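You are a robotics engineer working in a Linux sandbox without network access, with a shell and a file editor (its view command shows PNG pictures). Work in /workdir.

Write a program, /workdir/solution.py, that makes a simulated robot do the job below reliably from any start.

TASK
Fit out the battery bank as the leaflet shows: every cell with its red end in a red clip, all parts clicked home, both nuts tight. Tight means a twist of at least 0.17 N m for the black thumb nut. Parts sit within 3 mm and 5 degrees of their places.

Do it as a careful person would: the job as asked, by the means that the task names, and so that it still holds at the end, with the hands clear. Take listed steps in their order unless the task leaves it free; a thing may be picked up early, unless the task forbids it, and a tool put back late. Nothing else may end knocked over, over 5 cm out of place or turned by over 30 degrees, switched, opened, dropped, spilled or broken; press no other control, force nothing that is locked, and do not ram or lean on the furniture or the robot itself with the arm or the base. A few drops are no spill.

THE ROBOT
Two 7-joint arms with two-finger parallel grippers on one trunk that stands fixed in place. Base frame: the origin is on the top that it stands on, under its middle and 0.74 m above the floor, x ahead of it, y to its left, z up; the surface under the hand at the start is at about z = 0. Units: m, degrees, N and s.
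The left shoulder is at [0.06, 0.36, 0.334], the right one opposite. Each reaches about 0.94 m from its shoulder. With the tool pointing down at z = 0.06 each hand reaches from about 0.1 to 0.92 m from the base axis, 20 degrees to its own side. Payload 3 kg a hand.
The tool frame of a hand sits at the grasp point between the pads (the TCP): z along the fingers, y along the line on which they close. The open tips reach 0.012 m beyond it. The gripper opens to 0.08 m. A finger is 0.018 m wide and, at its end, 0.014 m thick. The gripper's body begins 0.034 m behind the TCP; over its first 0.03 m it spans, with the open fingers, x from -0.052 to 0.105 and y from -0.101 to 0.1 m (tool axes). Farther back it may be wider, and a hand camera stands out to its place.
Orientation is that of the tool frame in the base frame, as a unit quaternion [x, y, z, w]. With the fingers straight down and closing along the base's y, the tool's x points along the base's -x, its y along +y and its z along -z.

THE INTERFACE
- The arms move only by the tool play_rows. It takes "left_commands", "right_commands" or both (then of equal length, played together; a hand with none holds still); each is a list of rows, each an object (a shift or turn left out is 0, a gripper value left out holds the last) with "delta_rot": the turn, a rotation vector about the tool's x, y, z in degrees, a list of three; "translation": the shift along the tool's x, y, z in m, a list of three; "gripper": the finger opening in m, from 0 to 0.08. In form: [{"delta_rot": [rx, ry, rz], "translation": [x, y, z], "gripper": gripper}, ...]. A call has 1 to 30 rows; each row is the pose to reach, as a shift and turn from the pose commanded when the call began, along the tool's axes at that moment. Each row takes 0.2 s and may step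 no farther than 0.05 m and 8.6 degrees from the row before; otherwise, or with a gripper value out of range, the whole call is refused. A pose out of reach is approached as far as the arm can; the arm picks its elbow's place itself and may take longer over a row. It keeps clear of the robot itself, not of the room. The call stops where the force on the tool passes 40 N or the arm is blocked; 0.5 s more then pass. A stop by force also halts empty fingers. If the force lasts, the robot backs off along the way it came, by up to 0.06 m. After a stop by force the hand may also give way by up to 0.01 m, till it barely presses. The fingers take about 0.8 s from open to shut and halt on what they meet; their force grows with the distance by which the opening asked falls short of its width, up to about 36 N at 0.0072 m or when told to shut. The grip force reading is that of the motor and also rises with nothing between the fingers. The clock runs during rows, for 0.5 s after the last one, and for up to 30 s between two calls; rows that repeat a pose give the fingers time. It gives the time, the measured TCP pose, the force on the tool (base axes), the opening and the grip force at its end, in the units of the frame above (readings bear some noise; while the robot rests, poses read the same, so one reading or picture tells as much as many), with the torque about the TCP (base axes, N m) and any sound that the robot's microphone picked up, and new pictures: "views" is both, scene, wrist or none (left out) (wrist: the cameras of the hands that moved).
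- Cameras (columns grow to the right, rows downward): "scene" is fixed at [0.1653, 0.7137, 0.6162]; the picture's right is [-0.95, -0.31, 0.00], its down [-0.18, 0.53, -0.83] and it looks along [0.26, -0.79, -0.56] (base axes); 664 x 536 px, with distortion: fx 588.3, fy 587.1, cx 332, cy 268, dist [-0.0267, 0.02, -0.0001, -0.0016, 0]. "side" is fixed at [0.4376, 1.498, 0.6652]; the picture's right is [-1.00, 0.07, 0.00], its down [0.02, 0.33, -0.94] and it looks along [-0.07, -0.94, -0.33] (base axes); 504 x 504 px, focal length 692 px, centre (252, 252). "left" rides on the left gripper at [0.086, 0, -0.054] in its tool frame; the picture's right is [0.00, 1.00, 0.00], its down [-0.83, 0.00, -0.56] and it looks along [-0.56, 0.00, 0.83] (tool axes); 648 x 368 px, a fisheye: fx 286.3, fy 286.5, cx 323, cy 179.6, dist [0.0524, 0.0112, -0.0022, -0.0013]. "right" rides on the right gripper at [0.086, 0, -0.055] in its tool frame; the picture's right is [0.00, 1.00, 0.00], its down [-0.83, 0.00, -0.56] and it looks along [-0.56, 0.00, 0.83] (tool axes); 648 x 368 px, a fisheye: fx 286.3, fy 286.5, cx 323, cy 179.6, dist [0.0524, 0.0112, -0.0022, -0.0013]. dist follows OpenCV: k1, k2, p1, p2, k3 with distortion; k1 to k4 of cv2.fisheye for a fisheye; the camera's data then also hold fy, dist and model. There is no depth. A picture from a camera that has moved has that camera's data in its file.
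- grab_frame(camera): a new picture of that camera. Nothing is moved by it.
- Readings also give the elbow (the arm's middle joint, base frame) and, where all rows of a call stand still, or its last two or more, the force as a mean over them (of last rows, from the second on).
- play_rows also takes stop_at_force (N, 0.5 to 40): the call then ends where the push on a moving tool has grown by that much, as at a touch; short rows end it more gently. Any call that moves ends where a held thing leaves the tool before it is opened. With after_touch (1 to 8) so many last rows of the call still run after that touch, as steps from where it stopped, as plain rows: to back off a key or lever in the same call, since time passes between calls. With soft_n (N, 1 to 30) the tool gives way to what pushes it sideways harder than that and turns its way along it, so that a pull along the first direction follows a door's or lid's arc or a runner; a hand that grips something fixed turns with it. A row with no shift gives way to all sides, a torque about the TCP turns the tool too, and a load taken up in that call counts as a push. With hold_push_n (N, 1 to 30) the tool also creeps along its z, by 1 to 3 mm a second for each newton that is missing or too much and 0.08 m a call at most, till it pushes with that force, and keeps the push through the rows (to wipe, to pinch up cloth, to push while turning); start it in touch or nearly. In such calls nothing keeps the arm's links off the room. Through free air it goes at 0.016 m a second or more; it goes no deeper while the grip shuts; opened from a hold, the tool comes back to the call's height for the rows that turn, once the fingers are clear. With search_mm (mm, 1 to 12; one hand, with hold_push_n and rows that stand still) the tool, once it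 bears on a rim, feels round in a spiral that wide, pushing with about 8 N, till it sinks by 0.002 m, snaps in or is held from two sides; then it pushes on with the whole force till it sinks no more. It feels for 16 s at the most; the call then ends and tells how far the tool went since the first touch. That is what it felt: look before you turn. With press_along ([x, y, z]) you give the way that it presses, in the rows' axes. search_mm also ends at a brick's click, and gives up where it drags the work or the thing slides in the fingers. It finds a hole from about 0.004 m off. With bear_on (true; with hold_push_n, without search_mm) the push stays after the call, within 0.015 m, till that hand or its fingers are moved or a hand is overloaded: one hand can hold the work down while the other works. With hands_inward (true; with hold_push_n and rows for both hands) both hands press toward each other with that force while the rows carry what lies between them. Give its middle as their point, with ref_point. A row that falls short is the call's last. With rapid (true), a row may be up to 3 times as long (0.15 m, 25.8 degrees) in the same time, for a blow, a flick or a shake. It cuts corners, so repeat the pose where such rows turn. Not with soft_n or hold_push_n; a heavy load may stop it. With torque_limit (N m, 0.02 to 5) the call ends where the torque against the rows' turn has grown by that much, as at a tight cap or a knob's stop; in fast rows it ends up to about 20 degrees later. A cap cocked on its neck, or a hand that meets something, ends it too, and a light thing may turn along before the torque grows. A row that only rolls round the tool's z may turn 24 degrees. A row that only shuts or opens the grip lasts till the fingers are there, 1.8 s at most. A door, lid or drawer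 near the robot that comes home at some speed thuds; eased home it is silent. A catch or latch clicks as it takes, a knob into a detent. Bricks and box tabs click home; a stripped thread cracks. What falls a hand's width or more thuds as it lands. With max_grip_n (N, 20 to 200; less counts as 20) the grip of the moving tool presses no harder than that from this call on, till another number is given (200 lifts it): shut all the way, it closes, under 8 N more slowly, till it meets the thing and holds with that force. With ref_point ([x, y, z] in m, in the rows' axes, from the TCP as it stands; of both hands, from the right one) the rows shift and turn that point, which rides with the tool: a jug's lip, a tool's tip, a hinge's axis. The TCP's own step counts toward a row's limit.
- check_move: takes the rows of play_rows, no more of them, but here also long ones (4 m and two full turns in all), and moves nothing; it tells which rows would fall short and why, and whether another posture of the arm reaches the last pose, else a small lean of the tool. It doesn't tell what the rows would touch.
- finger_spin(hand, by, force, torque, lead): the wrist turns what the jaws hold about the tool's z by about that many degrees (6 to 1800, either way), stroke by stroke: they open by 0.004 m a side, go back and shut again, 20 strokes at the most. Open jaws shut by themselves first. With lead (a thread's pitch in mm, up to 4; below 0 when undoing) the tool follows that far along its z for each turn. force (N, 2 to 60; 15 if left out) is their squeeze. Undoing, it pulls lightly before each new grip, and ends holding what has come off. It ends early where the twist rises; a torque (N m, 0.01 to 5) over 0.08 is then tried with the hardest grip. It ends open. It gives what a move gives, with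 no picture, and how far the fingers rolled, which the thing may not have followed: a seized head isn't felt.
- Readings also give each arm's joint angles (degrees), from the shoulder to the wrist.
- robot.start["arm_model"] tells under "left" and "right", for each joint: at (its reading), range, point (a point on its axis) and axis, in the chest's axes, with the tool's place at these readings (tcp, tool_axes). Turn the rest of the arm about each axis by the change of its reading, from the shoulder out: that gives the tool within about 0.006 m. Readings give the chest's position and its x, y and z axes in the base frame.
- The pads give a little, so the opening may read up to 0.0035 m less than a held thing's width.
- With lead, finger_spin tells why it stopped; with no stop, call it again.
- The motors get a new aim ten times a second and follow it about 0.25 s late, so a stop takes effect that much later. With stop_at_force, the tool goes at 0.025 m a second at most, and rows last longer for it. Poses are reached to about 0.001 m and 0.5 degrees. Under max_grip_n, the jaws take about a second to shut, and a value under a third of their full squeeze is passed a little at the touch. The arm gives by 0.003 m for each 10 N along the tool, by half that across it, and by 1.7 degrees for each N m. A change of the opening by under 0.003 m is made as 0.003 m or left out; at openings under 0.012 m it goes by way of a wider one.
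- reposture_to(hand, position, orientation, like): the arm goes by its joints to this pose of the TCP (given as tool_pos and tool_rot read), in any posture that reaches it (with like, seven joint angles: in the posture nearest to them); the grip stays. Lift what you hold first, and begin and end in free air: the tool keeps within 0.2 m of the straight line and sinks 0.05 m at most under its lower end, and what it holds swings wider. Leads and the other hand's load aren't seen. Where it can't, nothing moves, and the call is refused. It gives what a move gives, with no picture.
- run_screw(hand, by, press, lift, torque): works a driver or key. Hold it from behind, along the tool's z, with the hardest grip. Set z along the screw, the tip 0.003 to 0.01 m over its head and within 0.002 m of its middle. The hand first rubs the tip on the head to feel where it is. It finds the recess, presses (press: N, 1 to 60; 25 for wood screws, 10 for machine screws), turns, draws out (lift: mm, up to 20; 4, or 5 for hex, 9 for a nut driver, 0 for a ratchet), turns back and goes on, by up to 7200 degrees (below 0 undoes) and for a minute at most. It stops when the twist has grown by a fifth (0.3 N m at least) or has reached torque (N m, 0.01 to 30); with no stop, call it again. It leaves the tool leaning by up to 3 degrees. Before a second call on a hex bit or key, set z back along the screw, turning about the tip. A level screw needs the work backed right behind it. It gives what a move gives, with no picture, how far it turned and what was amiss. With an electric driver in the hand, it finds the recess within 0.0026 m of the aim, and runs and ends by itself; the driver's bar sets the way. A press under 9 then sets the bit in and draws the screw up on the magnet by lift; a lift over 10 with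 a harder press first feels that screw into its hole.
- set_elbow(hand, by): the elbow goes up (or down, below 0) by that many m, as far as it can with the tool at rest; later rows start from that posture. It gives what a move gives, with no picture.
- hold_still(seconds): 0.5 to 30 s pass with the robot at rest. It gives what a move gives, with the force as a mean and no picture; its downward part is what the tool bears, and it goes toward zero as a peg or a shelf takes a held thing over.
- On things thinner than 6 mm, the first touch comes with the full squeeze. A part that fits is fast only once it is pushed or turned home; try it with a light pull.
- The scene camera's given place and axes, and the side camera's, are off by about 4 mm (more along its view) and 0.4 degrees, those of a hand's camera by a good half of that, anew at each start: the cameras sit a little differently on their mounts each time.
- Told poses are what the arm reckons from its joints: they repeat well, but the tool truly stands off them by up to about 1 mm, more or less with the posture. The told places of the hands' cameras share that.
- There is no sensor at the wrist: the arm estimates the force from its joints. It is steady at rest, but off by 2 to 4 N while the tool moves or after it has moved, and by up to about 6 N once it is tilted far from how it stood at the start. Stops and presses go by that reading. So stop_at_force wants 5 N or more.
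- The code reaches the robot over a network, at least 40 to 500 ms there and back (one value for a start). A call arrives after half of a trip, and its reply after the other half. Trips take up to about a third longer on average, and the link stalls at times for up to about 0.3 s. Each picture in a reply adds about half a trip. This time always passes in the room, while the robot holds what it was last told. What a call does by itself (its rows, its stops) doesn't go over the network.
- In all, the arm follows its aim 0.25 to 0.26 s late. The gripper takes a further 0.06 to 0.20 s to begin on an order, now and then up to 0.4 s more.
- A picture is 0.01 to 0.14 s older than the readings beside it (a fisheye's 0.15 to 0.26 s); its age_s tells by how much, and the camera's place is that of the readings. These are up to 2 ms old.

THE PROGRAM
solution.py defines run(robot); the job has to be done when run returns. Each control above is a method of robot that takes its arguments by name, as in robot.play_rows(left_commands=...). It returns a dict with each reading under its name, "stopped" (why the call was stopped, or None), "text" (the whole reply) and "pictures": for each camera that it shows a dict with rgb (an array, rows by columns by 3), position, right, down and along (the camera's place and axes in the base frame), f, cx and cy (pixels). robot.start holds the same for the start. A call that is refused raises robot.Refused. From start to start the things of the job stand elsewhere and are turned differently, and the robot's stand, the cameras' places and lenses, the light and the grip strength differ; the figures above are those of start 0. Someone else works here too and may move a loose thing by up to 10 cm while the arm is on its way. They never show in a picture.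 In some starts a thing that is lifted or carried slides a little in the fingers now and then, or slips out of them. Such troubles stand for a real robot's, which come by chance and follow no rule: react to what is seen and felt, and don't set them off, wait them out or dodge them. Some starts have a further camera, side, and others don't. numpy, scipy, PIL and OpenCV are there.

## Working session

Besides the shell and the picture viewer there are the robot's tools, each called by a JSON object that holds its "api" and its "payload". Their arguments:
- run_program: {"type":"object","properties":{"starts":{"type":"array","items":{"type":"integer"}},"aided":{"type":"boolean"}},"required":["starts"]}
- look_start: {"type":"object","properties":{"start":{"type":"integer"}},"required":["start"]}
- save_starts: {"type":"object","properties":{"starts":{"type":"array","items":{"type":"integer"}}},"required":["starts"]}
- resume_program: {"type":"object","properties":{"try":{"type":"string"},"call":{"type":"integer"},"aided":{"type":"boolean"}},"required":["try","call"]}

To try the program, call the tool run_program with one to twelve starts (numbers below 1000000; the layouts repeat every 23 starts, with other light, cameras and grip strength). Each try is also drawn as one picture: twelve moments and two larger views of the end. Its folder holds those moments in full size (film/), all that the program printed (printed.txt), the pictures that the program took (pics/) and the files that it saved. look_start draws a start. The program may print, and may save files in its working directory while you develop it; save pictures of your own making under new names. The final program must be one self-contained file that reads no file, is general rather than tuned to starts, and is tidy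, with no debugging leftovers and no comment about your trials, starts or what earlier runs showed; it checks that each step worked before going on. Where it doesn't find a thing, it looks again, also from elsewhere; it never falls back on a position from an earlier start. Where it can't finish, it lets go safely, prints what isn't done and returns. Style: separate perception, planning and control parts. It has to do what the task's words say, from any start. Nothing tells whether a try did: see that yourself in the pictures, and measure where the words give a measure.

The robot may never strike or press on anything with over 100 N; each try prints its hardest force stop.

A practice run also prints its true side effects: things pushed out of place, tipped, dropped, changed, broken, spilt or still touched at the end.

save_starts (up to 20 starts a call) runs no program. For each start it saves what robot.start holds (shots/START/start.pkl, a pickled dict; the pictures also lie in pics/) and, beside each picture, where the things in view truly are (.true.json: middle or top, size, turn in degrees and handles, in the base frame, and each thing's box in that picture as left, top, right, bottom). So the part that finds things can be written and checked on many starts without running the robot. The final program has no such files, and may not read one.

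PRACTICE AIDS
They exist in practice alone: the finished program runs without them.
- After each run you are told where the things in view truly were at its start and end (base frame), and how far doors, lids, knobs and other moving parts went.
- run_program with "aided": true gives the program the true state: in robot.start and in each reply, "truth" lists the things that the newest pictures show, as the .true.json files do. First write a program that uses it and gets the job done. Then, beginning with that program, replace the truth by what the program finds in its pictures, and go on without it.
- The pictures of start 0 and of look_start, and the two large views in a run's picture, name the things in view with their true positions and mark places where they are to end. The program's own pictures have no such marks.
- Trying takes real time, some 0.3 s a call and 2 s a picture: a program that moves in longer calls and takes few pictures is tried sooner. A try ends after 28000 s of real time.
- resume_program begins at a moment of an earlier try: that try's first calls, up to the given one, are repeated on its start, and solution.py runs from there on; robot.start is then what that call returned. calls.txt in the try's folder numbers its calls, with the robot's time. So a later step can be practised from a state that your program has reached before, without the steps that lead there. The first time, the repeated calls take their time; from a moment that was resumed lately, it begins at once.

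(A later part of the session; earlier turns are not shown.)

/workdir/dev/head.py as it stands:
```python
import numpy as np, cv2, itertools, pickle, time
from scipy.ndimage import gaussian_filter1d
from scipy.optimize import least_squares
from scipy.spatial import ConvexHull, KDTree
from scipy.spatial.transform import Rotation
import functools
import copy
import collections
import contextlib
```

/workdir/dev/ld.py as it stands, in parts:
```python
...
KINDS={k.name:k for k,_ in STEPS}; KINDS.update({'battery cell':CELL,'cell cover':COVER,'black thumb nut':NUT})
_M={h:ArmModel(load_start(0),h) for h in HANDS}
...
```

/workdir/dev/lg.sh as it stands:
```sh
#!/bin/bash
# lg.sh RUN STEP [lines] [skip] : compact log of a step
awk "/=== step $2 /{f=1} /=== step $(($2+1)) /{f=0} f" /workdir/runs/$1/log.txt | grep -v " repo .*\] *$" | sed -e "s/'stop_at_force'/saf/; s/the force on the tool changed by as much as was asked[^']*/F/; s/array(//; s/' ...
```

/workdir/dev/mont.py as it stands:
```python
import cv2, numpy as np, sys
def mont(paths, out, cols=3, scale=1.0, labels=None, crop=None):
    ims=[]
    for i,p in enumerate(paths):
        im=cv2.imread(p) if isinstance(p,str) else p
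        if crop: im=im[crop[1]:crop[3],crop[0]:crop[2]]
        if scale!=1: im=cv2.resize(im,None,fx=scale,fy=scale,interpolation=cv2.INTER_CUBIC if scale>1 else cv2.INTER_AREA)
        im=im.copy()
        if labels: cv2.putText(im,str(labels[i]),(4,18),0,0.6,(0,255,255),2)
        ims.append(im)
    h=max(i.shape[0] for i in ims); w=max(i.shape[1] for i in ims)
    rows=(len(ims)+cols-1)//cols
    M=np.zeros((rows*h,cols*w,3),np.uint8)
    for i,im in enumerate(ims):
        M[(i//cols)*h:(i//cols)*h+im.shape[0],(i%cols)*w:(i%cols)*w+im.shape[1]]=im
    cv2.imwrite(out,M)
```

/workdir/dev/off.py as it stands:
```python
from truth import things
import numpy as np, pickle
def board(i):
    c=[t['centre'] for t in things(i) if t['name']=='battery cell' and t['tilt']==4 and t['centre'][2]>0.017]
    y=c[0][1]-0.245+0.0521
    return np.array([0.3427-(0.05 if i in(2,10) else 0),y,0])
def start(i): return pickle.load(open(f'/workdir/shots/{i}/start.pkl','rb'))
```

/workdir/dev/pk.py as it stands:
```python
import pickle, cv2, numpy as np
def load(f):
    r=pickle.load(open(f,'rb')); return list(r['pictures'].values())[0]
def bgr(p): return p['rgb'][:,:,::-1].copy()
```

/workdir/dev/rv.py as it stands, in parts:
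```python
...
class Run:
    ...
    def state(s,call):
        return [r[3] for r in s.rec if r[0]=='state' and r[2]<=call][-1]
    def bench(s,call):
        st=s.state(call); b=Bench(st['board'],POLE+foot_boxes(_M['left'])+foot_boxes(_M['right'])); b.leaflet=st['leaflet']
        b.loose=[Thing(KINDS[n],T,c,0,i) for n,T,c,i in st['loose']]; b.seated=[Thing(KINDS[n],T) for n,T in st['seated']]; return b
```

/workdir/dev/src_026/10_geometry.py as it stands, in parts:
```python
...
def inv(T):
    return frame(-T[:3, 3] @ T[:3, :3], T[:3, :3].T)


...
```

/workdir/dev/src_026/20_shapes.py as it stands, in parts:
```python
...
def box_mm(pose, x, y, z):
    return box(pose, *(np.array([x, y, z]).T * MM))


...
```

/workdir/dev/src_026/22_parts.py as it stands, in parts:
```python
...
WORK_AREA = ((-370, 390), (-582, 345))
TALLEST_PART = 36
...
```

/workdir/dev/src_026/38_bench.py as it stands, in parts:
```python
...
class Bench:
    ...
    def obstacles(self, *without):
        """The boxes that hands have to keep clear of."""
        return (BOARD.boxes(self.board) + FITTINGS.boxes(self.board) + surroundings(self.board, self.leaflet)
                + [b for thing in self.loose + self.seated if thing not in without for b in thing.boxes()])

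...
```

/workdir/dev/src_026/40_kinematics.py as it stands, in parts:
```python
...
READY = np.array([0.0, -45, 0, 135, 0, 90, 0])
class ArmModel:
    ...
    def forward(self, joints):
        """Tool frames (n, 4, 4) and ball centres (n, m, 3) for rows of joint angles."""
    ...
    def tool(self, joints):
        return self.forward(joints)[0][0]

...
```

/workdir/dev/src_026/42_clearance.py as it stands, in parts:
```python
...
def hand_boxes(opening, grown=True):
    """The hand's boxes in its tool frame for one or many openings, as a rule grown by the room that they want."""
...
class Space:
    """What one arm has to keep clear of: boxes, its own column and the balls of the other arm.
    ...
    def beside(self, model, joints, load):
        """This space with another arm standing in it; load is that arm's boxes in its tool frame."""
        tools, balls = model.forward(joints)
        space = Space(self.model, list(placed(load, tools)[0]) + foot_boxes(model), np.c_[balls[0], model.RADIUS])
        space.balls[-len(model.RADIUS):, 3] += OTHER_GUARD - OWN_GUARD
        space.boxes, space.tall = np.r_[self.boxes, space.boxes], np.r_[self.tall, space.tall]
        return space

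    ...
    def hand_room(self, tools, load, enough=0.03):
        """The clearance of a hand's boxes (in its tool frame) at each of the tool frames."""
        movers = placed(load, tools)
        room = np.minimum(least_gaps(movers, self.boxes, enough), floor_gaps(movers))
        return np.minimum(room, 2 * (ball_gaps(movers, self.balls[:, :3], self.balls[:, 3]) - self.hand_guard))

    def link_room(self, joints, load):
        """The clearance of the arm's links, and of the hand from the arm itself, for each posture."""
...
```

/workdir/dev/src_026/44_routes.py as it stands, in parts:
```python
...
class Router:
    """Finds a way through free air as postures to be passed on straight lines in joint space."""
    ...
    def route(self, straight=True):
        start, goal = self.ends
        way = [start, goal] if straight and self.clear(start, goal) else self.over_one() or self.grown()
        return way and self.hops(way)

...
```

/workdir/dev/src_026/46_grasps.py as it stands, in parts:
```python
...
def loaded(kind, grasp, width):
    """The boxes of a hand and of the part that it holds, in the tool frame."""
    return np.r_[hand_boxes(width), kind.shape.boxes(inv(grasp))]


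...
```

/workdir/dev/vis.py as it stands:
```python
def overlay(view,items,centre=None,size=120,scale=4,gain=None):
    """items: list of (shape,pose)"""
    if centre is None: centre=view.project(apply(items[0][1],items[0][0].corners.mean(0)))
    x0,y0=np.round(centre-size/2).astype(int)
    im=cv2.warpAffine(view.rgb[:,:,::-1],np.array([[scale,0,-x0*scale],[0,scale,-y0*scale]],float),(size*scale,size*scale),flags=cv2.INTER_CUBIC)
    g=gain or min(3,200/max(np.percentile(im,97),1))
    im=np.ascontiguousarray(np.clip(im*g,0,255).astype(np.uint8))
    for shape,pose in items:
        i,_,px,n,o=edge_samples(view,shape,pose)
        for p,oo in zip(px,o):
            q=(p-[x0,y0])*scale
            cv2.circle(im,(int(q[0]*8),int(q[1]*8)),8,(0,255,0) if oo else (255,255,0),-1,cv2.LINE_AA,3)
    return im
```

```bash
cd /workdir; dev/lg.sh 026_start56 7 400 | grep -n "fing\|TROUB\|REFUS\|plan\|fell" | head -40 | cut -c1-200; echo; dev/lg.sh 026_start56 7 30 12
```

```text
3:plan nut 42 [(r, 24, 40, 0), (r, 24, 34, 0)] 0.9s
9:plan nut 1 [(r, 24, None, False), (r, 24, 34, 0)] 0.8s
20: #245 590 fing r {by: 140.0} p [0.2 -94.8 68.2] f [-0.1 -0.6 0.4] w 36.0 [80 42 -81 170 87 41 26] {fingers rolled: 140.0, strokes: 2}
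22: #247 604 fing r {by: 140.0} p [0.1 -94.5 67.7] f [-0.3 0.6 0.4] w 37.4 [77 31 -81 170 82 31 27] {fingers rolled: 140.0, strokes: 2}
24: #249 615 fing r {by: 140.0} p [0.4 -94.6 68.1] f [0.8 -0.3 0.6] w 36.0 [77 30 -82 170 81 30 97] {fingers rolled: 140.0, strokes: 2}
26: #251 632 fing r {by: 70.0} p [0.1 -94.5 69. ] f [-1.6 -0.9 0.3] w 36.0 [76 23 -82 171 77 24 49] {fingers rolled: 70.0, strokes: 2}
28: #253 646 fing r {by: 60.0} p [-0.4 -94.9 68.1] f [-0.8 -0.8 0.1] w 36.0 [75 22 -81 171 76 22 48] {fingers rolled: 60.0, strokes: 2}
30: #255 662 fing r {by: 70.0} p [-0.3 -94.9 68. ] f [1.1 0. -0.1] w 36.0 [75 22 -82 171 77 23 58] {fingers rolled: 70.0, strokes: 2}
32: #257 677 fing r {by: 60.0} p [0.1 -94.7 67.9] f [0.7 0. 0.7] w 36.0 [75 22 -82 171 75 22 58] {fingers rolled: 60.0, strokes: 2}
34: #259 692 fing r {by: 60.0} p [0.2 -94.6 67.9] f [1.3 -1.6 -0.1] w 36.0 [75 21 -82 171 75 22 57] {fingers rolled: 60.0, strokes: 2}
36: #261 708 fing r {by: 60.0} p [-0.3 -95.3 69.1] f [1.4 -0.8 0.3] w 36.0 [76 21 -82 171 74 21 57] {fingers rolled: 60.0, strokes: 2}
39:TROUBLE the right arm has no room to turn the nut 
44: #270 735 fing r {by: 140.0} p [0.3 -94.9 67.6] f [0.1 -0.2 1.2] w 37.4 [80 43 -81 170 88 42 26] {fingers rolled: 140.0, strokes: 2}
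46: #272 749 fing r {by: 140.0} p [0.9 -95.5 68.3] f [-0.3 1. 1.8] w 36.4 [78 32 -81 170 82 32 27] {fingers rolled: 140.0, strokes: 2}
48: #274 760 fing r {by: 140.0} p [0.6 -94.6 68.3] f [0.2 1.4 0.1] w 37.1 [77 30 -82 170 81 30 87] {fingers rolled: 140.0, strokes: 2}
50: #276 778 fing r {by: 90.0} p [-0.3 -95.1 68.3] f [0.3 1. 0.7] w 37.1 [76 24 -82 171 77 24 49] {fingers rolled: 90.0, strokes: 2}
52: #278 794 fing r {by: 60.0} p [-0.2 -94.8 68.5] f [-0.1 0.2 1.9] w 36.4 [75 22 -82 171 76 23 49] {fingers rolled: 60.0, strokes: 2}
54: #280 810 fing r {by: 60.0} p [-0.1 -94.6 68.5] f [-1.1 0.6 -1.2] w 36.4 [75 21 -82 171 75 22 48] {fingers rolled: 60.0, strokes: 2}
57:TROUBLE the right arm has no room to turn the nut 
62: #289 837 fing r {by: 140.0} p [0.3 -94.9 67.7] f [-1.3 0.3 0.6] w 37.4 [80 42 -81 170 87 42 26] {fingers rolled: 140.0, strokes: 2}
64: #291 851 fing r {by: 140.0} p [0.1 -94.7 68.1] f [0.2 0.7 -1.5] w 37.1 [78 32 -82 170 82 32 27] {fingers rolled: 140.0, strokes: 2}
66: #293 862 fing r {by: 140.0} p [0.9 -94.8 68.1] f [0.3 -0.8 0.2] w 37.4 [77 30 -81 170 82 30 98] {fingers rolled: 140.0, strokes: 2}
68: #295 879 fing r {by: 80.0} p [0.1 -94.8 68.2] f [0.7 -1.2 0.1] w 37.1 [75 23 -82 171 77 23 49] {fingers rolled: 80.0, strokes: 2}
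70: #297 895 fing r {by: 60.0} p [-0.2 -95. 68.5] f [-0.8 -0.1 0.6] w 36.7 [75 22 -82 171 76 23 49] {fingers rolled: 60.0, strokes: 2}
72: #299 910 fing r {by: 60.0} p [-0. -94.6 68.5] f [0.2 -0.3 0.7] w 36.0 [75 21 -82 171 75 21 49] {fingers rolled: 60.0, strokes: 2}
75:TROUBLE the right arm has no room to turn the nut 
80: #308 946 fing r {by: 140.0} p [0.6 -94.8 67.8] f [0.3 0.8 0.9] w 36.0 [83 55 -80 170 92 54 0] {stopped: the twist at the wrist rose to the torque asked for, fingers roll

 #236 565 play r {saf: 8, n: 14, d: [0.7, -0.1, 24.8])} p [0.3 -94.7 72.7] f [0.8 -1.1 2.4] w 22.7 [83 44 -82 171 89 43 -24] {stopped: F}
 #237 566 play r {grip: 33.6} p [0.3 -94.7 72.7] f [0.8 -1.3 1.7] w 33.8 [83 44 -82 171 89 43 -24] 
 #238 568 play r {n: 6, d: [-1.1, 0.1, -40. ])} p [-0.2 -94.3 113.3] f [1. 0.7 0.6] w 33.8 [96 49 -98 174 78 48 -17] 
 #239 572 play r {grip: 31.6} p [-0. -94.3 113.1] f [1.2 0.8 0.6] w 30.6 [95 49 -98 174 78 48 -17] 
 #241 576 play r {saf: 8, n: 4, d: [0.2, 0.1, 34.8])} p [0.2 -94. 68.9] f [0.4 0.6 1.6] w 30.6 [84 59 -80 170 94 58 -9] 
 #242 577 play r {grip: 0.0} p [0.3 -93.9 68.9] f [0.6 -0.3 1.3] w 23.0 [84 59 -80 170 93 58 -9] 
 #243 578 play r {grip: 31.6} p [-0. -93.9 68.5] f [1.2 -0.5 0.6] w 32.0 [84 59 -80 170 93 58 -9] 
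 #244 582 play r {n: 14, d: [-0.1, 0. , 0. ])} p [0.2 -93.8 68.8] f [-0.8 0.4 -0.1] w 32.0 [85 62 -80 170 94 60 -114] 
 #245 590 fing r {by: 140.0} p [0.2 -94.8 68.2] f [-0.1 -0.6 0.4] w 36.0 [80 42 -81 170 87 41 26] {fingers rolled: 140.0, strokes: 2}
 #246 595 play r {n: 18, d: [0.7, -0.4, -0.3])} p [-0.5 -93.5 68.3] f [0.3 0.3 0.6] w 36.0 [79 35 -82 170 84 35 -114] 
 #247 604 fing r {by: 140.0} p [0.1 -94.5 67.7] f [-0.3 0.6 0.4] w 37.4 [77 31 -81 170 82 31 27] {fingers rolled: 140.0, strokes: 2}
 #248 606 play r {n: 9, d: [0.5, -0.2, -0.8])} p [0.3 -94.2 68.4] f [0.2 0.1 1.5] w 37.4 [76 23 -82 171 76 23 -41] 
 #249 615 fing r {by: 140.0} p [0.4 -94.6 68.1] f [0.8 -0.3 0.6] w 36.0 [77 30 -82 170 81 30 97] {fingers rolled: 140.0, strokes: 2}
 #250 617 play r {n: 8, d: [-0.4, -0.6, -0.4])} p [-0.1 -94.2 68.7] f [-0.7 -0.3 1.1] w 36.0 [76 23 -82 171 76 23 39] 
 #251 632 fing r {by: 70.0} p [0.1 -94.5 69. ] f [-1.6 -0.9 0.3] w 36.0 [76 23 -82 171 77 24 49] {fingers rolled: 70.0, strokes: 2}
 #252 633 play r {n: 1, d: [0.4, -0.4, 0.5])} p [-0.3 -94.7 68.2] f [-0.3 -0.8 0.7] w 36.0 [75 23 -81 171 77 23 49] 
 #253 646 fing r {by: 60.0} p [-0.4 -94.9 68.1] f [-0.8 -0.8 0.1] w 36.0 [75 22 -81 171 76 22 48] {fingers rolled: 60.0, strokes: 2}
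 #254 647 play r {n: 1, d: [1. , -0.2, -0.4])} p [0.2 -93.9 68. ] f [-1.3 -0.8 -0.5] w 36.0 [75 22 -81 171 76 22 48] 
 #255 662 fing r {by: 70.0} p [-0.3 -94.9 68. ] f [1.1 0. -0.1] w 36.0 [75 22 -82 171 77 23 58] {fingers rolled: 70.0, strokes: 2}
 #256 663 play r {n: 1, d: [0.9, -0.5, -0.5])} p [0.4 -93.3 67.7] f [0. 0.3 -0.4] w 36.0 [76 23 -81 171 76 23 59] 
 #257 677 fing r {by: 60.0} p [0.1 -94.7 67.9] f [0.7 0. 0.7] w 36.0 [75 22 -82 171 75 22 58] {fingers rolled: 60.0, strokes: 2}
 #258 678 play r {n: 1, d: [0.4, -0.6, -0.6])} p [0.2 -94.7 67.9] f [0.6 0. 0.7] w 36.0 [75 22 -82 171 75 22 58] 
 #259 692 fing r {by: 60.0} p [0.2 -94.6 67.9] f [1.3 -1.6 -0.1] w 36.0 [75 21 -82 171 75 22 57] {fingers rolled: 60.0, strokes: 2}
 #260 693 play r {n: 1, d: [0.3, -0.6, -0.6])} p [-0.7 -94.1 68.1] f [0.2 -1.3 0. ] w 36.0 [75 21 -82 171 75 22 58] 
 #261 708 fing r {by: 60.0} p [-0.3 -95.3 69.1] f [1.4 -0.8 0.3] w 36.0 [76 21 -82 171 74 21 57] {fingers rolled: 60.0, strokes: 2}
 #262 709 play r {grip: 31.6} p [-0.3 -95.3 69.1] f [1.3 -0.8 0.3] w 32.0 [76 21 -82 171 74 21 57] 
 #263 710 play r {n: 4, d: [-0.2, 0. , -35. ])} p [-0.6 -95.1 103.6] f [-0.6 0.7 0.3] w 32.0 [96 33 -103 174 68 34 63] 
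TROUBLE the right arm has no room to turn the nut 
 #266 719 play r {saf: 8, n: 4, d: [0.3, 0.4, 34.6])} p [0.5 -93.9 69.1] f [0.5 -0.6 1.9] w 32.0 [84 58 -80 170 94 58 50] 
 #267 720 play r {grip: 0.0} p [1. -94.1 69.2] f [2.9 -2.4 1.3] w 22.7 [84 58 -80 170 94 58 50] 
```

```bash
cd /workdir; dev/lg.sh 026_start48 14 70 | cut -c1-150
```

```text
=== step 14 green fuse call 644 t 1709
inspect green fuse [73.1 -231.6 4.5] -> green fuse [72.8 -231.7 4.5] cr 1.23 lead 447 flat 1 err [-0.5 -0.4 -0.5] tilt 90/90 3.6s view 654
plan green fuse 0 None 0.0s
plan green fuse 56 [(r, 29, 45, 30), (l, 29, None, False)] 15.1s
drag (right, np.float64(0.0), np.float64(0.0), [-52., 19., 12., 158., -50., 5., 62.]), array([83.4, 38.9, 0. ])) 16.5s
 #655 1755 play r {grip: 0.0} p [72. -241.4 89.5] f [-0.3 -0.3 -2.3] w 0.0 
last look green fuse view 657 [0.1 -0.6 0.1] q 0.74 err [-0.4 -1. -0.4] tilt 90/90
 #658 1760 play r {saf: 7, n: 7, d: [-0.9, -0.3, 44.9])} p [73.3 -232.8 25.7] f [-1.7 0.2 -0.7] w 0.0 
 #659 1761 play r {saf: 6, n: 6, d: [0.6, -0.2, 10.7])} p [73. -232.5 21.2] f [0.4 0.4 0.3] w 0.0 {stopped: F}
 #660 1767 play r {saf: 25, n: 27, d: [-16.7, 78.2, 2.2])} p [146.1 -199.6 21.2] f [-2.6 -2.5 4.2] w 0.0 
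 #661 1770 play r {saf: 25, n: 9, d: [-2.5, 11.7, 0. ])} p [156.2 -193.9 21. ] f [-3.5 -0.9 3.3] w 0.0 
 #662 1772 play r {n: 5, d: [0.2, 0.1, -50.2])} p [156.3 -194.1 69.3] f [-2.1 -0.8 -3.1] w 0.0 
inspect green fuse [155.9 -193. 4.5] -> green fuse [155.8 -192.8 4.5] cr 1.22 lead 584 flat 1 err [-0.4 -0.5 -0.5] tilt 90/90 2.8s view 669
plan green fuse 56 [(r, 29, 45, 30), (l, 29, None, False)] 17.2s
 #670 1803 play r {grip: 45.0} p [116.2 -233.9 84.4] f [0.8 0.8 -1.1] w 44.5 
last look green fuse view 674 [-0.5 0.3 0. ] q 0.59 err [-0.9 -0.2 -0.4] tilt 90/90
 #675 1812 play r {saf: 8, n: 6, d: [-24.9, 0. , 43.5])} p [147. -189. 16.1] f [-1.6 -0.3 0.4] w 44.5 
 #676 1813 play r {grip: 0.0} p [147. -188.9 15.6] f [-0.1 -0.5 1.7] w 28.2 
 #677 1815 play r {n: 7, d: [24.9, -0.2, -43.3])} p [146.7 -188.6 65.7] f [-0.8 -0.9 -2.6] w 28.2 
plan green fuse 1 [(r, 29, None, False), (l, 29, None, False)] 16.1s
held green fuse view 681 [0.3 -0.1 -0.2 -0. -1.6 0. ] q 0.68 err [-0.6 0. -1.4] tilt 141/142 0.5s
last look green fuse view 684 [0.5 -0.1 0.3] q 0.65 err [-0.1 -0.1 -0.1] tilt 141/142
 #685 1846 play l {saf: 8, n: 6, d: [0.2, -1.3, 49.7])} p [87.7 213.8 194.6] f [1.1 3. -0.7] w 40.0 
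 #686 1848 play l {grip: 0.0} p [87.2 213.9 194.3] f [-0.6 2.8 -0.7] w 28.2 
 #687 1849 play r {grip: 40.0} p [87.3 183.8 189.6] f [-0.3 1.6 -0.5] w 40.0 
 #688 1850 play r {n: 6, d: [-0.2, 0.1, -50. ])} p [87.5 133.9 196.7] f [-0.7 4. -1. ] w 40.0 
plan green fuse 1 [(l, 29, None, False), (r, 9, None, False)] 13.4s
 #691 REFUSED reposture_to left it found no way there; nothing moved [-4. 7. 56. 140. 96. 21. -124.]
held green fuse view 695 [-0.6 -0.1 0.5 -0.2 -3.1 0. ] q 0.57 err [0.3 -1.3 0.9] tilt 84/86 0.5s
 #696 1877 play r {grip: 20.0} p [74. -62.4 491.3] f [-2.8 0.7 -1.5] w 19.8 
last look green fuse view 698 [0.3 -0.3 -0.7] q 0.58 err [0.6 -1.7 0.3] tilt 84/86
 #699 1883 play r {saf: 8, n: 6, d: [0.1, -0.6, 49.8])} p [87.2 191.1 190.6] f [1.2 -0.4 0.3] w 19.8 
 #700 1884 play r {grip: 0.0} p [87.3 191. 190.5] f [0.7 1.3 -0.4] w 8.3 
 #701 1886 play l {grip: 40.0} p [86.9 212.1 198. ] f [0.2 2.3 0. ] w 40.0 
 #702 1888 play l {n: 6, d: [-0.2, -0.1, -50. ])} p [86.9 248.9 232. ] f [2.2 2.2 -0.5] w 40.0 
plan green fuse 1 [(r, 9, None, False), (r, 9, 19, 0)] 0.2s
TROUBLE the left arm has no way to where it is needed 
 #703 1899 play r {grip: 0.0} p [87.2 191.1 190.5] f [1.4 2.4 -0.4] w 8.3 
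plan green fuse 1 [(r, 9, None, False), (r, 9, 19, 0)] 0.1s
TROUBLE the left arm has no way to where it is needed 
 #704 1912 play r {grip: 0.0} p [87.2 191.1 190.5] f [1.5 2.4 -0.5] w 8.3 
plan green fuse 920 [(r, 29, 45, 30), (r, 29, 39, 30)] 9.4s
TROUBLE the left arm has no way to where it is needed 
 #705 1935 play r {grip: 0.0} p [87.2 191.1 190.5] f [1.7 2.7 -0.1] w 8.3 
plan green fuse 832 [(r, 29, 45, 30), (r, 29, 39, 30)] 8.3s
TROUBLE the left arm has no way to where it is needed 
 #706 1958 play r {grip: 0.0} p [87.2 191.1 190.5] f [1.6 2.5 -0.3] w 8.3 
plan green fuse 908 [(r, 29, 45, 30), (r, 29, 39, 30)] 10.6s
TROUBLE the left arm has no way to where it is needed 
 #707 1984 play r {grip: 0.0} p [87.2 191.1 190.5] f [1.6 2.6 -0.4] w 8.3 
plan green fuse 920 [(r, 29, 45, 30), (r, 29, 39, 30)] 9.5s
TROUBLE the left arm has no way to where it is needed 
 #708 2010 play r {grip: 0.0} p [87.2 191.1 190.5] f [1.5 2.6 -0.3] w 8.3 
plan green fuse 920 [(r, 29, 45, 30), (r, 29, 39, 30)] 7.4s
TROUBLE the left arm has no way to where it is needed 
 #709 2032 play r {grip: 0.0} p [87.2 191.1 190.5] f [1.7 2.6 -0.4] w 8.3 
plan green fuse 850 [(r, 29, 45, 30), (r, 29, 39, 30)] 10.4s
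TROUBLE the left arm has no way to where it is needed 
 #710 2059 play r {grip: 0.0} p [87.2 191.1 190.5] f [1.6 2.5 -0.2] w 8.3 
plan green fuse 704 [(r, 29, 45, 30), (r, 29, 39, 30)] 5.8s
TROUBLE the left arm has no way to where it is needed 
 #711 2080 play r {grip: 0.0} p [87.2 191.1 190.5] f [1.8 2.8 -0.3] w 8.3 
plan green fuse 812 [(r, 29, 45, 30), (r, 29, 39, 30)] 9.3s
TROUBLE the left arm has no way to where it is needed 
 #712 2104 play r {grip: 0.0} p [87.2 191.1 190.5] f [1.7 2.8 -0.1] w 8.3 
plan green fuse 920 [(r, 29, 45, 30), (r, 29, 39, 30)] 6.0s
TROUBLE the left arm has no way to where it is needed 
 #713 2124 play r {grip: 0.0} p [87.2 191.1 190.5] f [1.8 2.6 -0.2] w 8.3 
plan green fuse 920 [(r, 29, 45, 30), (r, 29, 39, 30)] 9.8s
plan green fuse 910 [(r, 29, 45, 30), (r, 29, 39, 30)] 7.9s
```

```bash
cd /workdir/dev; export OMP_NUM_THREADS=1 OPENBLAS_NUM_THREADS=1; cat rv.py; grep -n "#69[0-9] \|#70[0-2] " ../runs/026_start48/log.txt | grep repo | cut -c1-200; cat y6.py | head -40
```

```text
from ld import *
from ld import _M
import json,os
exec(open('/workdir/dev/vis.py').read())
class Run:
    def __init__(s,name):
        s.dir=glob.glob(f'/workdir/runs/{name}')[0]; s.meta,s.rec=pickle.load(open(s.dir+'/rec.pkl','rb'))
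        files=sorted(f for f in os.listdir(s.dir+'/pics') if f.endswith('.png') and not f.startswith('000_'))
        s.files=dict(zip(sorted(s.meta),sorted(files,key=lambda f:int(f.split('_')[0]))))
    def view(s,n):
        m=s.meta[n]; f=s.dir+'/pics/'+s.files[n]; p=json.load(open(f[:-4]+'.json')); p['rgb']=cv2.imread(f)[:,:,::-1]
        V=View(p,m['hand']); assert np.abs(V.pose-m['pose'])[:3,3].max()<9e-3,(n,f)
        V.pose=m['pose']; V.hands=list(np.float64(m['hands'])); V.balls=np.float64(m['balls']); V.boxes=np.float64(m['boxes']); V.tones=m['tones']; V.tool=m['tool']; V.truth=m['truth']; V.call=n
        return V
    def state(s,call):
        return [r[3] for r in s.rec if r[0]=='state' and r[2]<=call][-1]
    def bench(s,call):
        st=s.state(call); b=Bench(st['board'],POLE+foot_boxes(_M['left'])+foot_boxes(_M['right'])); b.leaflet=st['leaflet']
        b.loose=[Thing(KINDS[n],T,c,0,i) for n,T,c,i in st['loose']]; b.seated=[Thing(KINDS[n],T) for n,T in st['seated']]; return b
739:  #690 1868 repo l  p [122.9 236.2 209.4] f [ 0.9  3.  -1.2] w 28.2 [ 20  13  16 138 107  62  14] 
740:  #691 REFUSED reposture_to left it found no way there; nothing moved [  -4.    7.   56.  140.   96.   21. -124.]
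741:  #692 1871 repo l  p [ 99.6 232.3 196.7] f [1.5 4.3 0.1] w 28.2 [  9  10  35 139 101  42 -55] 
742:  #693 1874 repo l  p [ 92.9 238.4 202.4] f [ 0.3  2.6 -0.6] w 28.2 [  -2    6   54  140   96   22 -123] 
743:  #694 1875 repo l  p [ 87.3 212.2 197.9] f [ 0.1  1.9 -0.1] w 28.2 [   0   12   54  136   96   19 -129] 
746:  #697 1880 repo r  p [ 87.8 141.6 195.6] f [-0.5  0.9  1.4] w 19.8 [ 11   4 -10 159  90  85 -73] 
from rv import *
import re
def study(run,cl,ct):
    R=Run(run); V=R.view(cl); st=R.state(cl); B=st['board']; b=R.bench(cl)
    last=[r for r in R.rec if r[0]=='last' and r[2]==cl][0]; k=KINDS[last[1]]; L=open(R.dir+'/log.txt').read()
    m=re.search(r'#%d .*? p \[(.*?)\].* w ([\d.-]+)'%ct,L); p=apply(B,np.array(m[1].split(),float)/1000); w=float(m[2])/1000
    T=frame(p+st['cal'][V.hand][1],V.tool[:3,:3]); P=last[-1]; a=placed(hand_boxes(w,False),T[None])[0]
    print(run,ct,k.name,'tool in B',((inv(B)@T)[:3,3]*1000).round(1),(inv(B)@T)[:3,1:3].T.round(2).tolist(),'offset',st['cal'][V.hand][1]*1000)
    for name,f in (('board',BOARD.boxes(B)),('fit',FITTINGS.boxes(B)),('sur',surroundings(B,b.leaflet)),('feet',b.feet),('part',k.shape.boxes(P)),('others',[x for t in b.loose+b.seated if np.linalg.norm(t.spot-P[:3,3])>0.02 for x in t.boxes()])):
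        f=np.array(f); print('  ',name,sorted((round(float(box_gaps(a[i:i+1],f[j:j+1])[0]*1000),1),i,j) for i in range(len(a)) for j in range(len(f)))[:2])
for a in sys.argv[1:]:
    r,c,t=a.split(':'); study(r,int(c),int(t))
```

```bash
cd /workdir/dev; export OMP_NUM_THREADS=1 OPENBLAS_NUM_THREADS=1; cat > z26.py <<'E'
from rv import *
from ld import _M
np.set_printoptions(precision=0,suppress=True,linewidth=200)
R=Run('026_start48'); st=R.state(702); b=R.bench(702); J=st['joints']; print(J)
held=[r for r in R.rec if r[0]=='last' and r[2]==698][0]; pose=held[-1]; k=KINDS['green fuse']
Tr=_M['right'].tool(J['right']); load=loaded(k,inv(pose)@Tr,0.0083)
boxes=b.obstacles()+[box_mm(b.board,*WORK_AREA,(0,TALLEST_PART))]
sp=Space(_M['left'],boxes).beside(_M['right'],J['right'],load); own=hand_boxes(0.04); q=J['left']
print('room',sp.link_room(q[None],own)*1000,sp.hand_room(_M['left'].tool(q)[None],own)*1000)
goal=np.r_[READY[:6],np.clip(q[6],-45,45)]; print('goal',sp.room(goal[None],own)*1000)
line=np.linspace(q,goal,30); print(sp.link_room(line,own)*1000); print(sp.hand_room(_M['left'].forward(line)[0],own)*1000)
for room in (0.018,0.011,0.006):
  for seed in range(3):
    t0=time.time(); r=Router(sp,own,q,goal,room,np.random.default_rng(seed)); h=r.route(); print(room,h and len(h),round(time.time()-t0,1),r.end_room*1000)
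E
python z26.py
```

```text
{'left': array([  -4.,   -3.,   53.,  143.,   93.,   31., -122.]), 'right': array([ 15.,   6.,  -5., 158.,  98.,  82., -74.])}
room [4.] [30.]
goal [30.]
[ 4.  4.  4.  4.  4.  5.  5.  6.  6.  7.  8.  9. 10. 12. 13. 15. 16. 18. 20. 22. 24. 26. 29. 31. 34. 37. 40. 43. 46. 50.]
[30. 30. 21. 14.  7.  6.  8.  9. 14. 14. 23. 30. 30. 30. 30. 30. 30. 30. 30. 30. 30. 30. 30. 30. 30. 30. 30. 30. 30. 30.]
0.018 None 1.9 [ 2. 28.]
0.018 None 1.8 [ 2. 28.]
0.018 None 1.8 [ 2. 28.]
0.011 None 2.1 [ 2. 28.]
0.011 None 2.1 [ 2. 28.]
0.011 None 1.8 [ 2. 28.]
0.006 None 1.9 [ 2. 28.]
0.006 None 1.9 [ 2. 28.]
0.006 None 1.8 [ 2. 28.]
```

```bash
cd /workdir; dev/lg.sh 026_start48 6 32 | cut -c1-150; grep -n "TROUBLE" runs/026_start78/log.txt; python - <<'E'
import pickle,json,glob
print(glob.glob('runs/026_start27/*'), glob.glob('runs/026_start27/pics/*'))
E
```

```text
=== step 6 cover call 218 t 456
inspect cover [157.8 21.1 21.1] -> cover [159.5 10.1 12.4] cr 1.07 lead 381 flat 1 err [0.6 -6.6 0. ] tilt 0/0 2.1s view 220
plan cover 420 [(l, 13, 29, 0), (l, 13, 23, 0)] 0.5s
 #221 463 play l {grip: 28.6} p [98.3 33. 94.1] f [-0.6 2.1 0.3] w 28.8 
last look cover view 223 [-0.3 -0.6 0.6] q 0.47 err [0.3 -7.2 0.6] tilt 0/0
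 #224 468 play l {saf: 8, n: 6, d: [-0.7, 0.3, 49.7])} p [159.4 9.8 21.3] f [-0.1 4.5 0.5] w 28.8 
 #225 469 play l {grip: 0.0} p [159.3 9.7 21.5] f [-0.1 4.4 0.6] w 13.4 
 #226 471 play l {n: 7, d: [-0.1, -0. , -50. ])} p [159.7 9.5 71.1] f [-0.8 2.8 -1.5] w 13.4 
plan cover 1 [(l, 13, None, False), (l, 13, 23, 0)] 0.0s
held cover view 229 [7. -0. -1.4 -0.1 4.4 0. ] q 0.58 err [0.3 1.2 2.2] tilt 4/0 0.5s
plan cover 1 [(l, 13, None, False), (l, 13, 23, 4)] 0.0s
held cover view 231 [1. -0. -0.9 0. 0.9 -0. ] q 0.58 err [-0.1 2.2 3.6] tilt 1/4 0.6s
 #232 478 play l {saf: 8, n: 3, d: [0.8, 0.2, 20.4])} p [0.6 -6.5 86.6] f [-2.2 6.1 -0.7] w 13.4 
 #233 481 play l {saf: 8, n: 16, d: [4. , 0.6, 27.6])} p [-0. -6.7 74.5] f [-0.4 2.8 0.6] w 13.4 {stopped: F}
 #234 483 play l {n: 5, d: [-3.9, 0.1, -32.4])} p [0.3 -7.4 108. ] f [-0.1 2.5 -2.4] w 13.4 
held cover view 235 [0.4 0.1 -0.4 0.1 1.8 0. ] q 0.63 err [0.4 2.5 3.6] tilt 2/3 0.5s
 #236 486 play l {saf: 8, n: 3, d: [0.9, -0.3, 20.3])} p [-0.3 -8.9 95.1] f [0.3 1.9 -0.4] w 13.4 {stopped: F}
 #237 487 play l {n: 3, d: [-1. , 0.3, -11.6])} p [0.8 -8.6 107.1] f [0.5 2.5 0. ] w 13.4 
held cover view 238 [1. -0. 0.2 0. 0.1 0. ] q 0.60 err [-0.2 3. 3. ] tilt 0/3 0.5s
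 #239 489 play l {saf: 8, n: 3, d: [1.7, -0.7, 18.9])} p [0.3 -9.2 90.4] f [-0.6 1.4 5. ] w 13.4 
 #240 490 play l {saf: 6, n: 16, d: [3.5, 0.2, 26.9])} p [-0.2 -7.3 85.1] f [-0.4 5.3 -0.6] w 13.4 {stopped: F}
 #241 494 play l {hold_push_n: 12, search_mm: 3.0, n: 3, d: [0., 0., 0.])} p [-0.5 -7.5 69.3] f [0. 2.7 0.3] w 13.4 {stopped: it sank and bears again,
 #242 495 play l {saf: 8, n: 5, d: [1.1, -0. , 9. ])} p [-0.4 -7.5 69.4] f [-0.6 5.4 1.9] w 13.4 {stopped: F}
 #243 497 play l {n: 5, d: [-6.4, 0.7, -37.2])} p [0.2 -9.5 107.1] f [1.5 1. -0.2] w 13.4 
TROUBLE the cover did not find its way in 
 #244 498 play l {grip: 0.0} p [0.1 -9.5 107. ] f [1.5 1. -0.2] w 13.4 
plan cover 1 [(l, 13, None, False), (l, 13, 23, 7)] 0.0s
held cover view 246 [0.3 0. -0. -0. 2.4 -0.1] q 0.52 err [0.2 3.7 2.3] tilt 2/0 0.9s
 #247 501 play l {saf: 8, n: 3, d: [2.3, -0.1, 18.7])} p [0.3 -9.2 90.3] f [-0.1 2.6 2.2] w 13.4 
 #248 503 play l {saf: 8, n: 17, d: [4.6, -0. , 29.7])} p [0.5 -9.7 87.8] f [0.7 2.4 -0.3] w 13.4 {stopped: F}
 #249 504 play l {n: 3, d: [-3. , -0.4, -19.1])} p [-0.5 -8.6 105.7] f [0.4 2.1 -1.6] w 13.4 
held cover view 250 [-0.1 -0. 0.1 -0. 1.6 0.1] q 0.56 err [0.6 4.3 1.7] tilt 1/1 0.4s
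730:TROUBLE the right hand did not come to rest on the orange fuse 
746:TROUBLE the right arm has no way to where it is needed 
['runs/026_start27/log.txt', 'runs/026_start27/film', 'runs/026_start27/calls.txt', 'runs/026_start27/solution.py', 'runs/026_start27/printed.txt', 'runs/026_start27/pics', 'runs/026_start27/film.png'] ['runs/026_start27/pics/000_scene.png', 'runs/026_start27/pics/000_left.json', 'runs/026_start27/pics/000_left.png', 'runs/026_start27/pics/000_scene.json', 'runs/026_start27/pics/000_right.png', 'runs/026_start27/pics/000_side.json', 'runs/026_start27/pics/000_right.json', 'runs/026_start27/pics/000_side.png']
```

```bash
cd /workdir; dev/lg.sh 026_start78 15 75 | cut -c1-160
```

```text
=== step 15 orange fuse call 674 t 1728
inspect orange fuse [-179.5 5.1 8.1] -> orange fuse [-180. 3.7 4.5] cr 1.25 lead 575 flat 1 err [0.1 0.3 -0.5] tilt 90/90 3.2s view 684
plan orange fuse 96 None 20.4s
plan orange fuse 100 [(r, 32, 48, 0), (l, 29, None, False)] 2.3s
drag (right, np.float64(4.0), np.float64(0.08), [-17., 16., -20., 167., 157., 4., 0.]), array([-54.9, -204.8, 0. ])) 10.8s
 #685 1783 play r {grip: 80.0} p [-220.9 -55.5 84.4] f [0.3 -0.4 -1.3] w 80.0 
last look orange fuse view 688 [-0.6 0.5 0. ] q 0.71 err [-0.4 0.8 -0.4] tilt 90/90
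 #689 1791 play r {saf: 7, n: 5, d: [-30. , 4.1, 23.5])} p [-183.5 -47. 35. ] f [-0.2 0.6 -1.2] w 80.0 
 #690 1792 play r {n: 3, d: [20.7, -3.1, -18.1])} p [-161.7 -47.7 52.9] f [-1.9 0.9 -2.7] w 80.0 
TROUBLE the right hand did not come to rest on the orange fuse 
 #691 1794 play r {saf: 15, n: 5, d: [-0.1, 2.1, -29.9])} p [-161.6 -47.7 82.5] f [0.8 0.1 -1.4] w 80.0 
inspect orange fuse [-180. 3.7 4.5] -> orange fuse [-180.3 4.7 4.5] cr 1.17 lead 593 flat 1 err [-0.2 1.4 -0.5] tilt 90/90 2.7s view 698
plan orange fuse 96 None 21.3s
plan orange fuse 100 [(r, 32, 48, 0), (l, 29, None, False)] 2.5s
drag (right, np.float64(42.0), np.float64(0.08), [30., 28., -69., 171., 76., 67., -40.]), array([-54.9, -204.8, 0. ])) 17.9s
 #699 REFUSED reposture_to right it found no way there; nothing moved [12. -80. -24. 135. 16. 96. 27.]
TROUBLE the right arm has no way to where it is needed 
inspect orange fuse [-180.3 4.7 4.5] -> orange fuse [-180.1 4.1 4.5] cr 1.23 lead 608 flat 1 err [0. 0.8 -0.5] tilt 90/90 5.2s view 713
plan orange fuse 98 None 20.7s
plan orange fuse 100 [(r, 32, 48, 0), (l, 29, None, False)] 2.5s
drag (right, np.float64(33.0), np.float64(0.08), [71., 61., -62., 170., 74., 59., -63.]), array([-54.9, -204.8, 0. ])) 14.5s
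last look orange fuse view 719 [0.7 1. -0.1] q 0.88 err [0.7 1.9 -0.7] tilt 90/90
 #720 1914 play r {saf: 7, n: 7, d: [1.9, 0.1, 45.5])} p [-182.5 -51.3 35. ] f [0.4 0. -1.5] w 80.0 
 #721 1916 play r {saf: 6, n: 7, d: [-5.3, 2.2, 9.3])} p [-182.9 -50.7 29.9] f [0.8 0.1 -0.3] w 80.0 {stopped: F}
 #722 1922 play r {saf: 25, n: 27, d: [-2.3, -79.2, 11.4])} p [-203.7 -127.5 29.7] f [-0.4 2. 2.8] w 80.0 
 #723 1926 play r {saf: 25, n: 26, d: [-2.4, -79.2, 11. ])} p [-212.5 -163. 29.4] f [-0.5 -0.2 -2.9] w 80.0 {stopped: the force on the tool passed its limit at 
 #724 1932 play r {saf: 25, n: 26, d: [-1.3, -79.4, 10.2])} p [-233.4 -239.9 29.6] f [1.5 1.3 1.8] w 80.0 
 #725 1934 play r {saf: 25, n: 10, d: [-1.1, -15.8, 3.3])} p [-237.3 -255.4 29.5] f [3. 2.9 7.9] w 80.0 
 #726 1936 play r {n: 6, d: [1. , 0.2, -51.7])} p [-210.6 -255.5 70.7] f [0.2 -0.1 -2. ] w 80.0 
inspect orange fuse [-234.7 -200.6 4.5] -> orange fuse [-235.2 -199. 4.5] cr 1.31 lead 620 flat 1 err [-0.3 -0.2 -0.5] tilt 90/90 2.9s view 733
plan orange fuse 100 [(r, 32, 48, 0), (l, 29, None, False)] 22.8s
 #734 1972 play r {grip: 48.0} p [-265. -219.3 94.9] f [-0.1 0.9 -1.9] w 48.0 
last look orange fuse view 737 [0.4 -0.2 0.1] q 0.87 err [0.1 -0.4 -0.4] tilt 90/90
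 #738 1978 play r {saf: 8, n: 6, d: [0.1, -0.2, 50. ])} p [-236.2 -204.1 13.1] f [-1. 0.1 -1.6] w 48.0 
 #739 1980 play r {grip: 0.0} p [-236.4 -204.1 13. ] f [-1.1 0.1 -1.4] w 31.0 
 #740 1982 play r {n: 7, d: [0. , 0.1, -50. ])} p [-236.4 -204. 62.9] f [0. 0.9 -3. ] w 31.0 
plan orange fuse 1 [(r, 32, None, False), (l, 29, None, False)] 21.8s
held orange fuse view 743 [-0.4 -0.1 -0.1 -0.1 1.4 0.2] q 0.56 err [-0.5 0.4 0.5] tilt 142/142 0.5s
 #744 2011 play l {grip: 40.0} p [22.8 807.1 491.1] f [1.6 1.2 2.3] w 39.8 
last look orange fuse view 747 [0.3 -0. -0.9] q 0.34 err [-0.2 0.4 -0.4] tilt 142/142
 #748 2019 play l {saf: 8, n: 6, d: [0. , -0.5, 50.3])} p [39.3 281.7 193.8] f [-0.6 -0.1 0.7] w 39.8 
 #749 2020 play l {grip: 0.0} p [39.2 281.6 193.4] f [-2.5 1.5 0.8] w 28.2 
 #750 2021 play r {grip: 43.0} p [40.5 269.7 196. ] f [-0.7 -0.8 -1.3] w 43.0 
 #751 2023 play r {n: 6, d: [0.2, 0. , -50. ])} p [48.1 221. 205.8] f [-1.1 -0.7 -2. ] w 43.0 
plan orange fuse 1 [(l, 29, None, False), (r, 9, None, False)] 19.6s
held orange fuse view 755 [-0.9 0.1 0.8 0.1 1.3 -0.1] q 0.63 err [0.9 -1.5 0.8] tilt 83/82 0.6s
 #756 2055 play r {grip: 20.0} p [23.3 87.8 491. ] f [0.9 0.7 -2.2] w 20.0 
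last look orange fuse view 759 [-0.3 0.4 -0.4] q 0.59 err [0.7 -1.1 0.4] tilt 83/82
 #760 2063 play r {saf: 8, n: 6, d: [-0. , 0.8, 49.9])} p [36.4 264.5 190.5] f [0.1 -1.9 -2.4] w 20.0 
 #761 2064 play r {grip: 0.0} p [36.3 264.5 190.9] f [-0.3 -1.5 0.2] w 8.3 
 #762 2065 play l {grip: 40.0} p [35.2 282.8 193. ] f [-0.6 0.4 0.7] w 40.1 
 #763 2067 play l {n: 6, d: [0. , 0.1, -50. ])} p [35.2 314.8 230.7] f [0.1 0.6 1.5] w 40.1 
plan orange fuse 1 [(r, 9, None, False), (r, 9, 19, 15)] 0.2s
 #767 REFUSED reposture_to right it found no way there; nothing moved [-31. -14. 6. 170. 152. -2. 58.]
held orange fuse view 771 [-0.8 -0.1 0.9 -0.6 2.8 0.1] q 0.70 err [0.1 0.7 0.9] tilt 3/1 0.4s
socket [-0. -0. 0.]
 #772 2095 play r {saf: 8, n: 2, d: [-2.8, 0.4, 14. ])} p [-87.9 19.5 62.6] f [-1. 1.5 -2.3] w 8.1 
 #773 2098 play r {saf: 24, n: 15, d: [-5.4, 0.3, 25. ])} p [-88. 19.8 50.6] f [0.4 1.2 1.5] w 8.1 {stopped: F, heard: snap}
 #774 2099 play r {grip: 19.0} p [-87.8 19.7 49.5] f [-0.1 1.6 -0.7] w 19.1 
 #775 2100 play r {n: 4, d: [6. , -0.3, -27.3])} p [-88. 19.7 77.5] f [-1.5 0.9 -2.4] w 19.1 
confirm orange fuse view 776 True [-1.4 -0.2 0.2 -0. 2.9 -0.5] q 0.86 err [0.2 0.5 -0.5] tilt 0/1
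```

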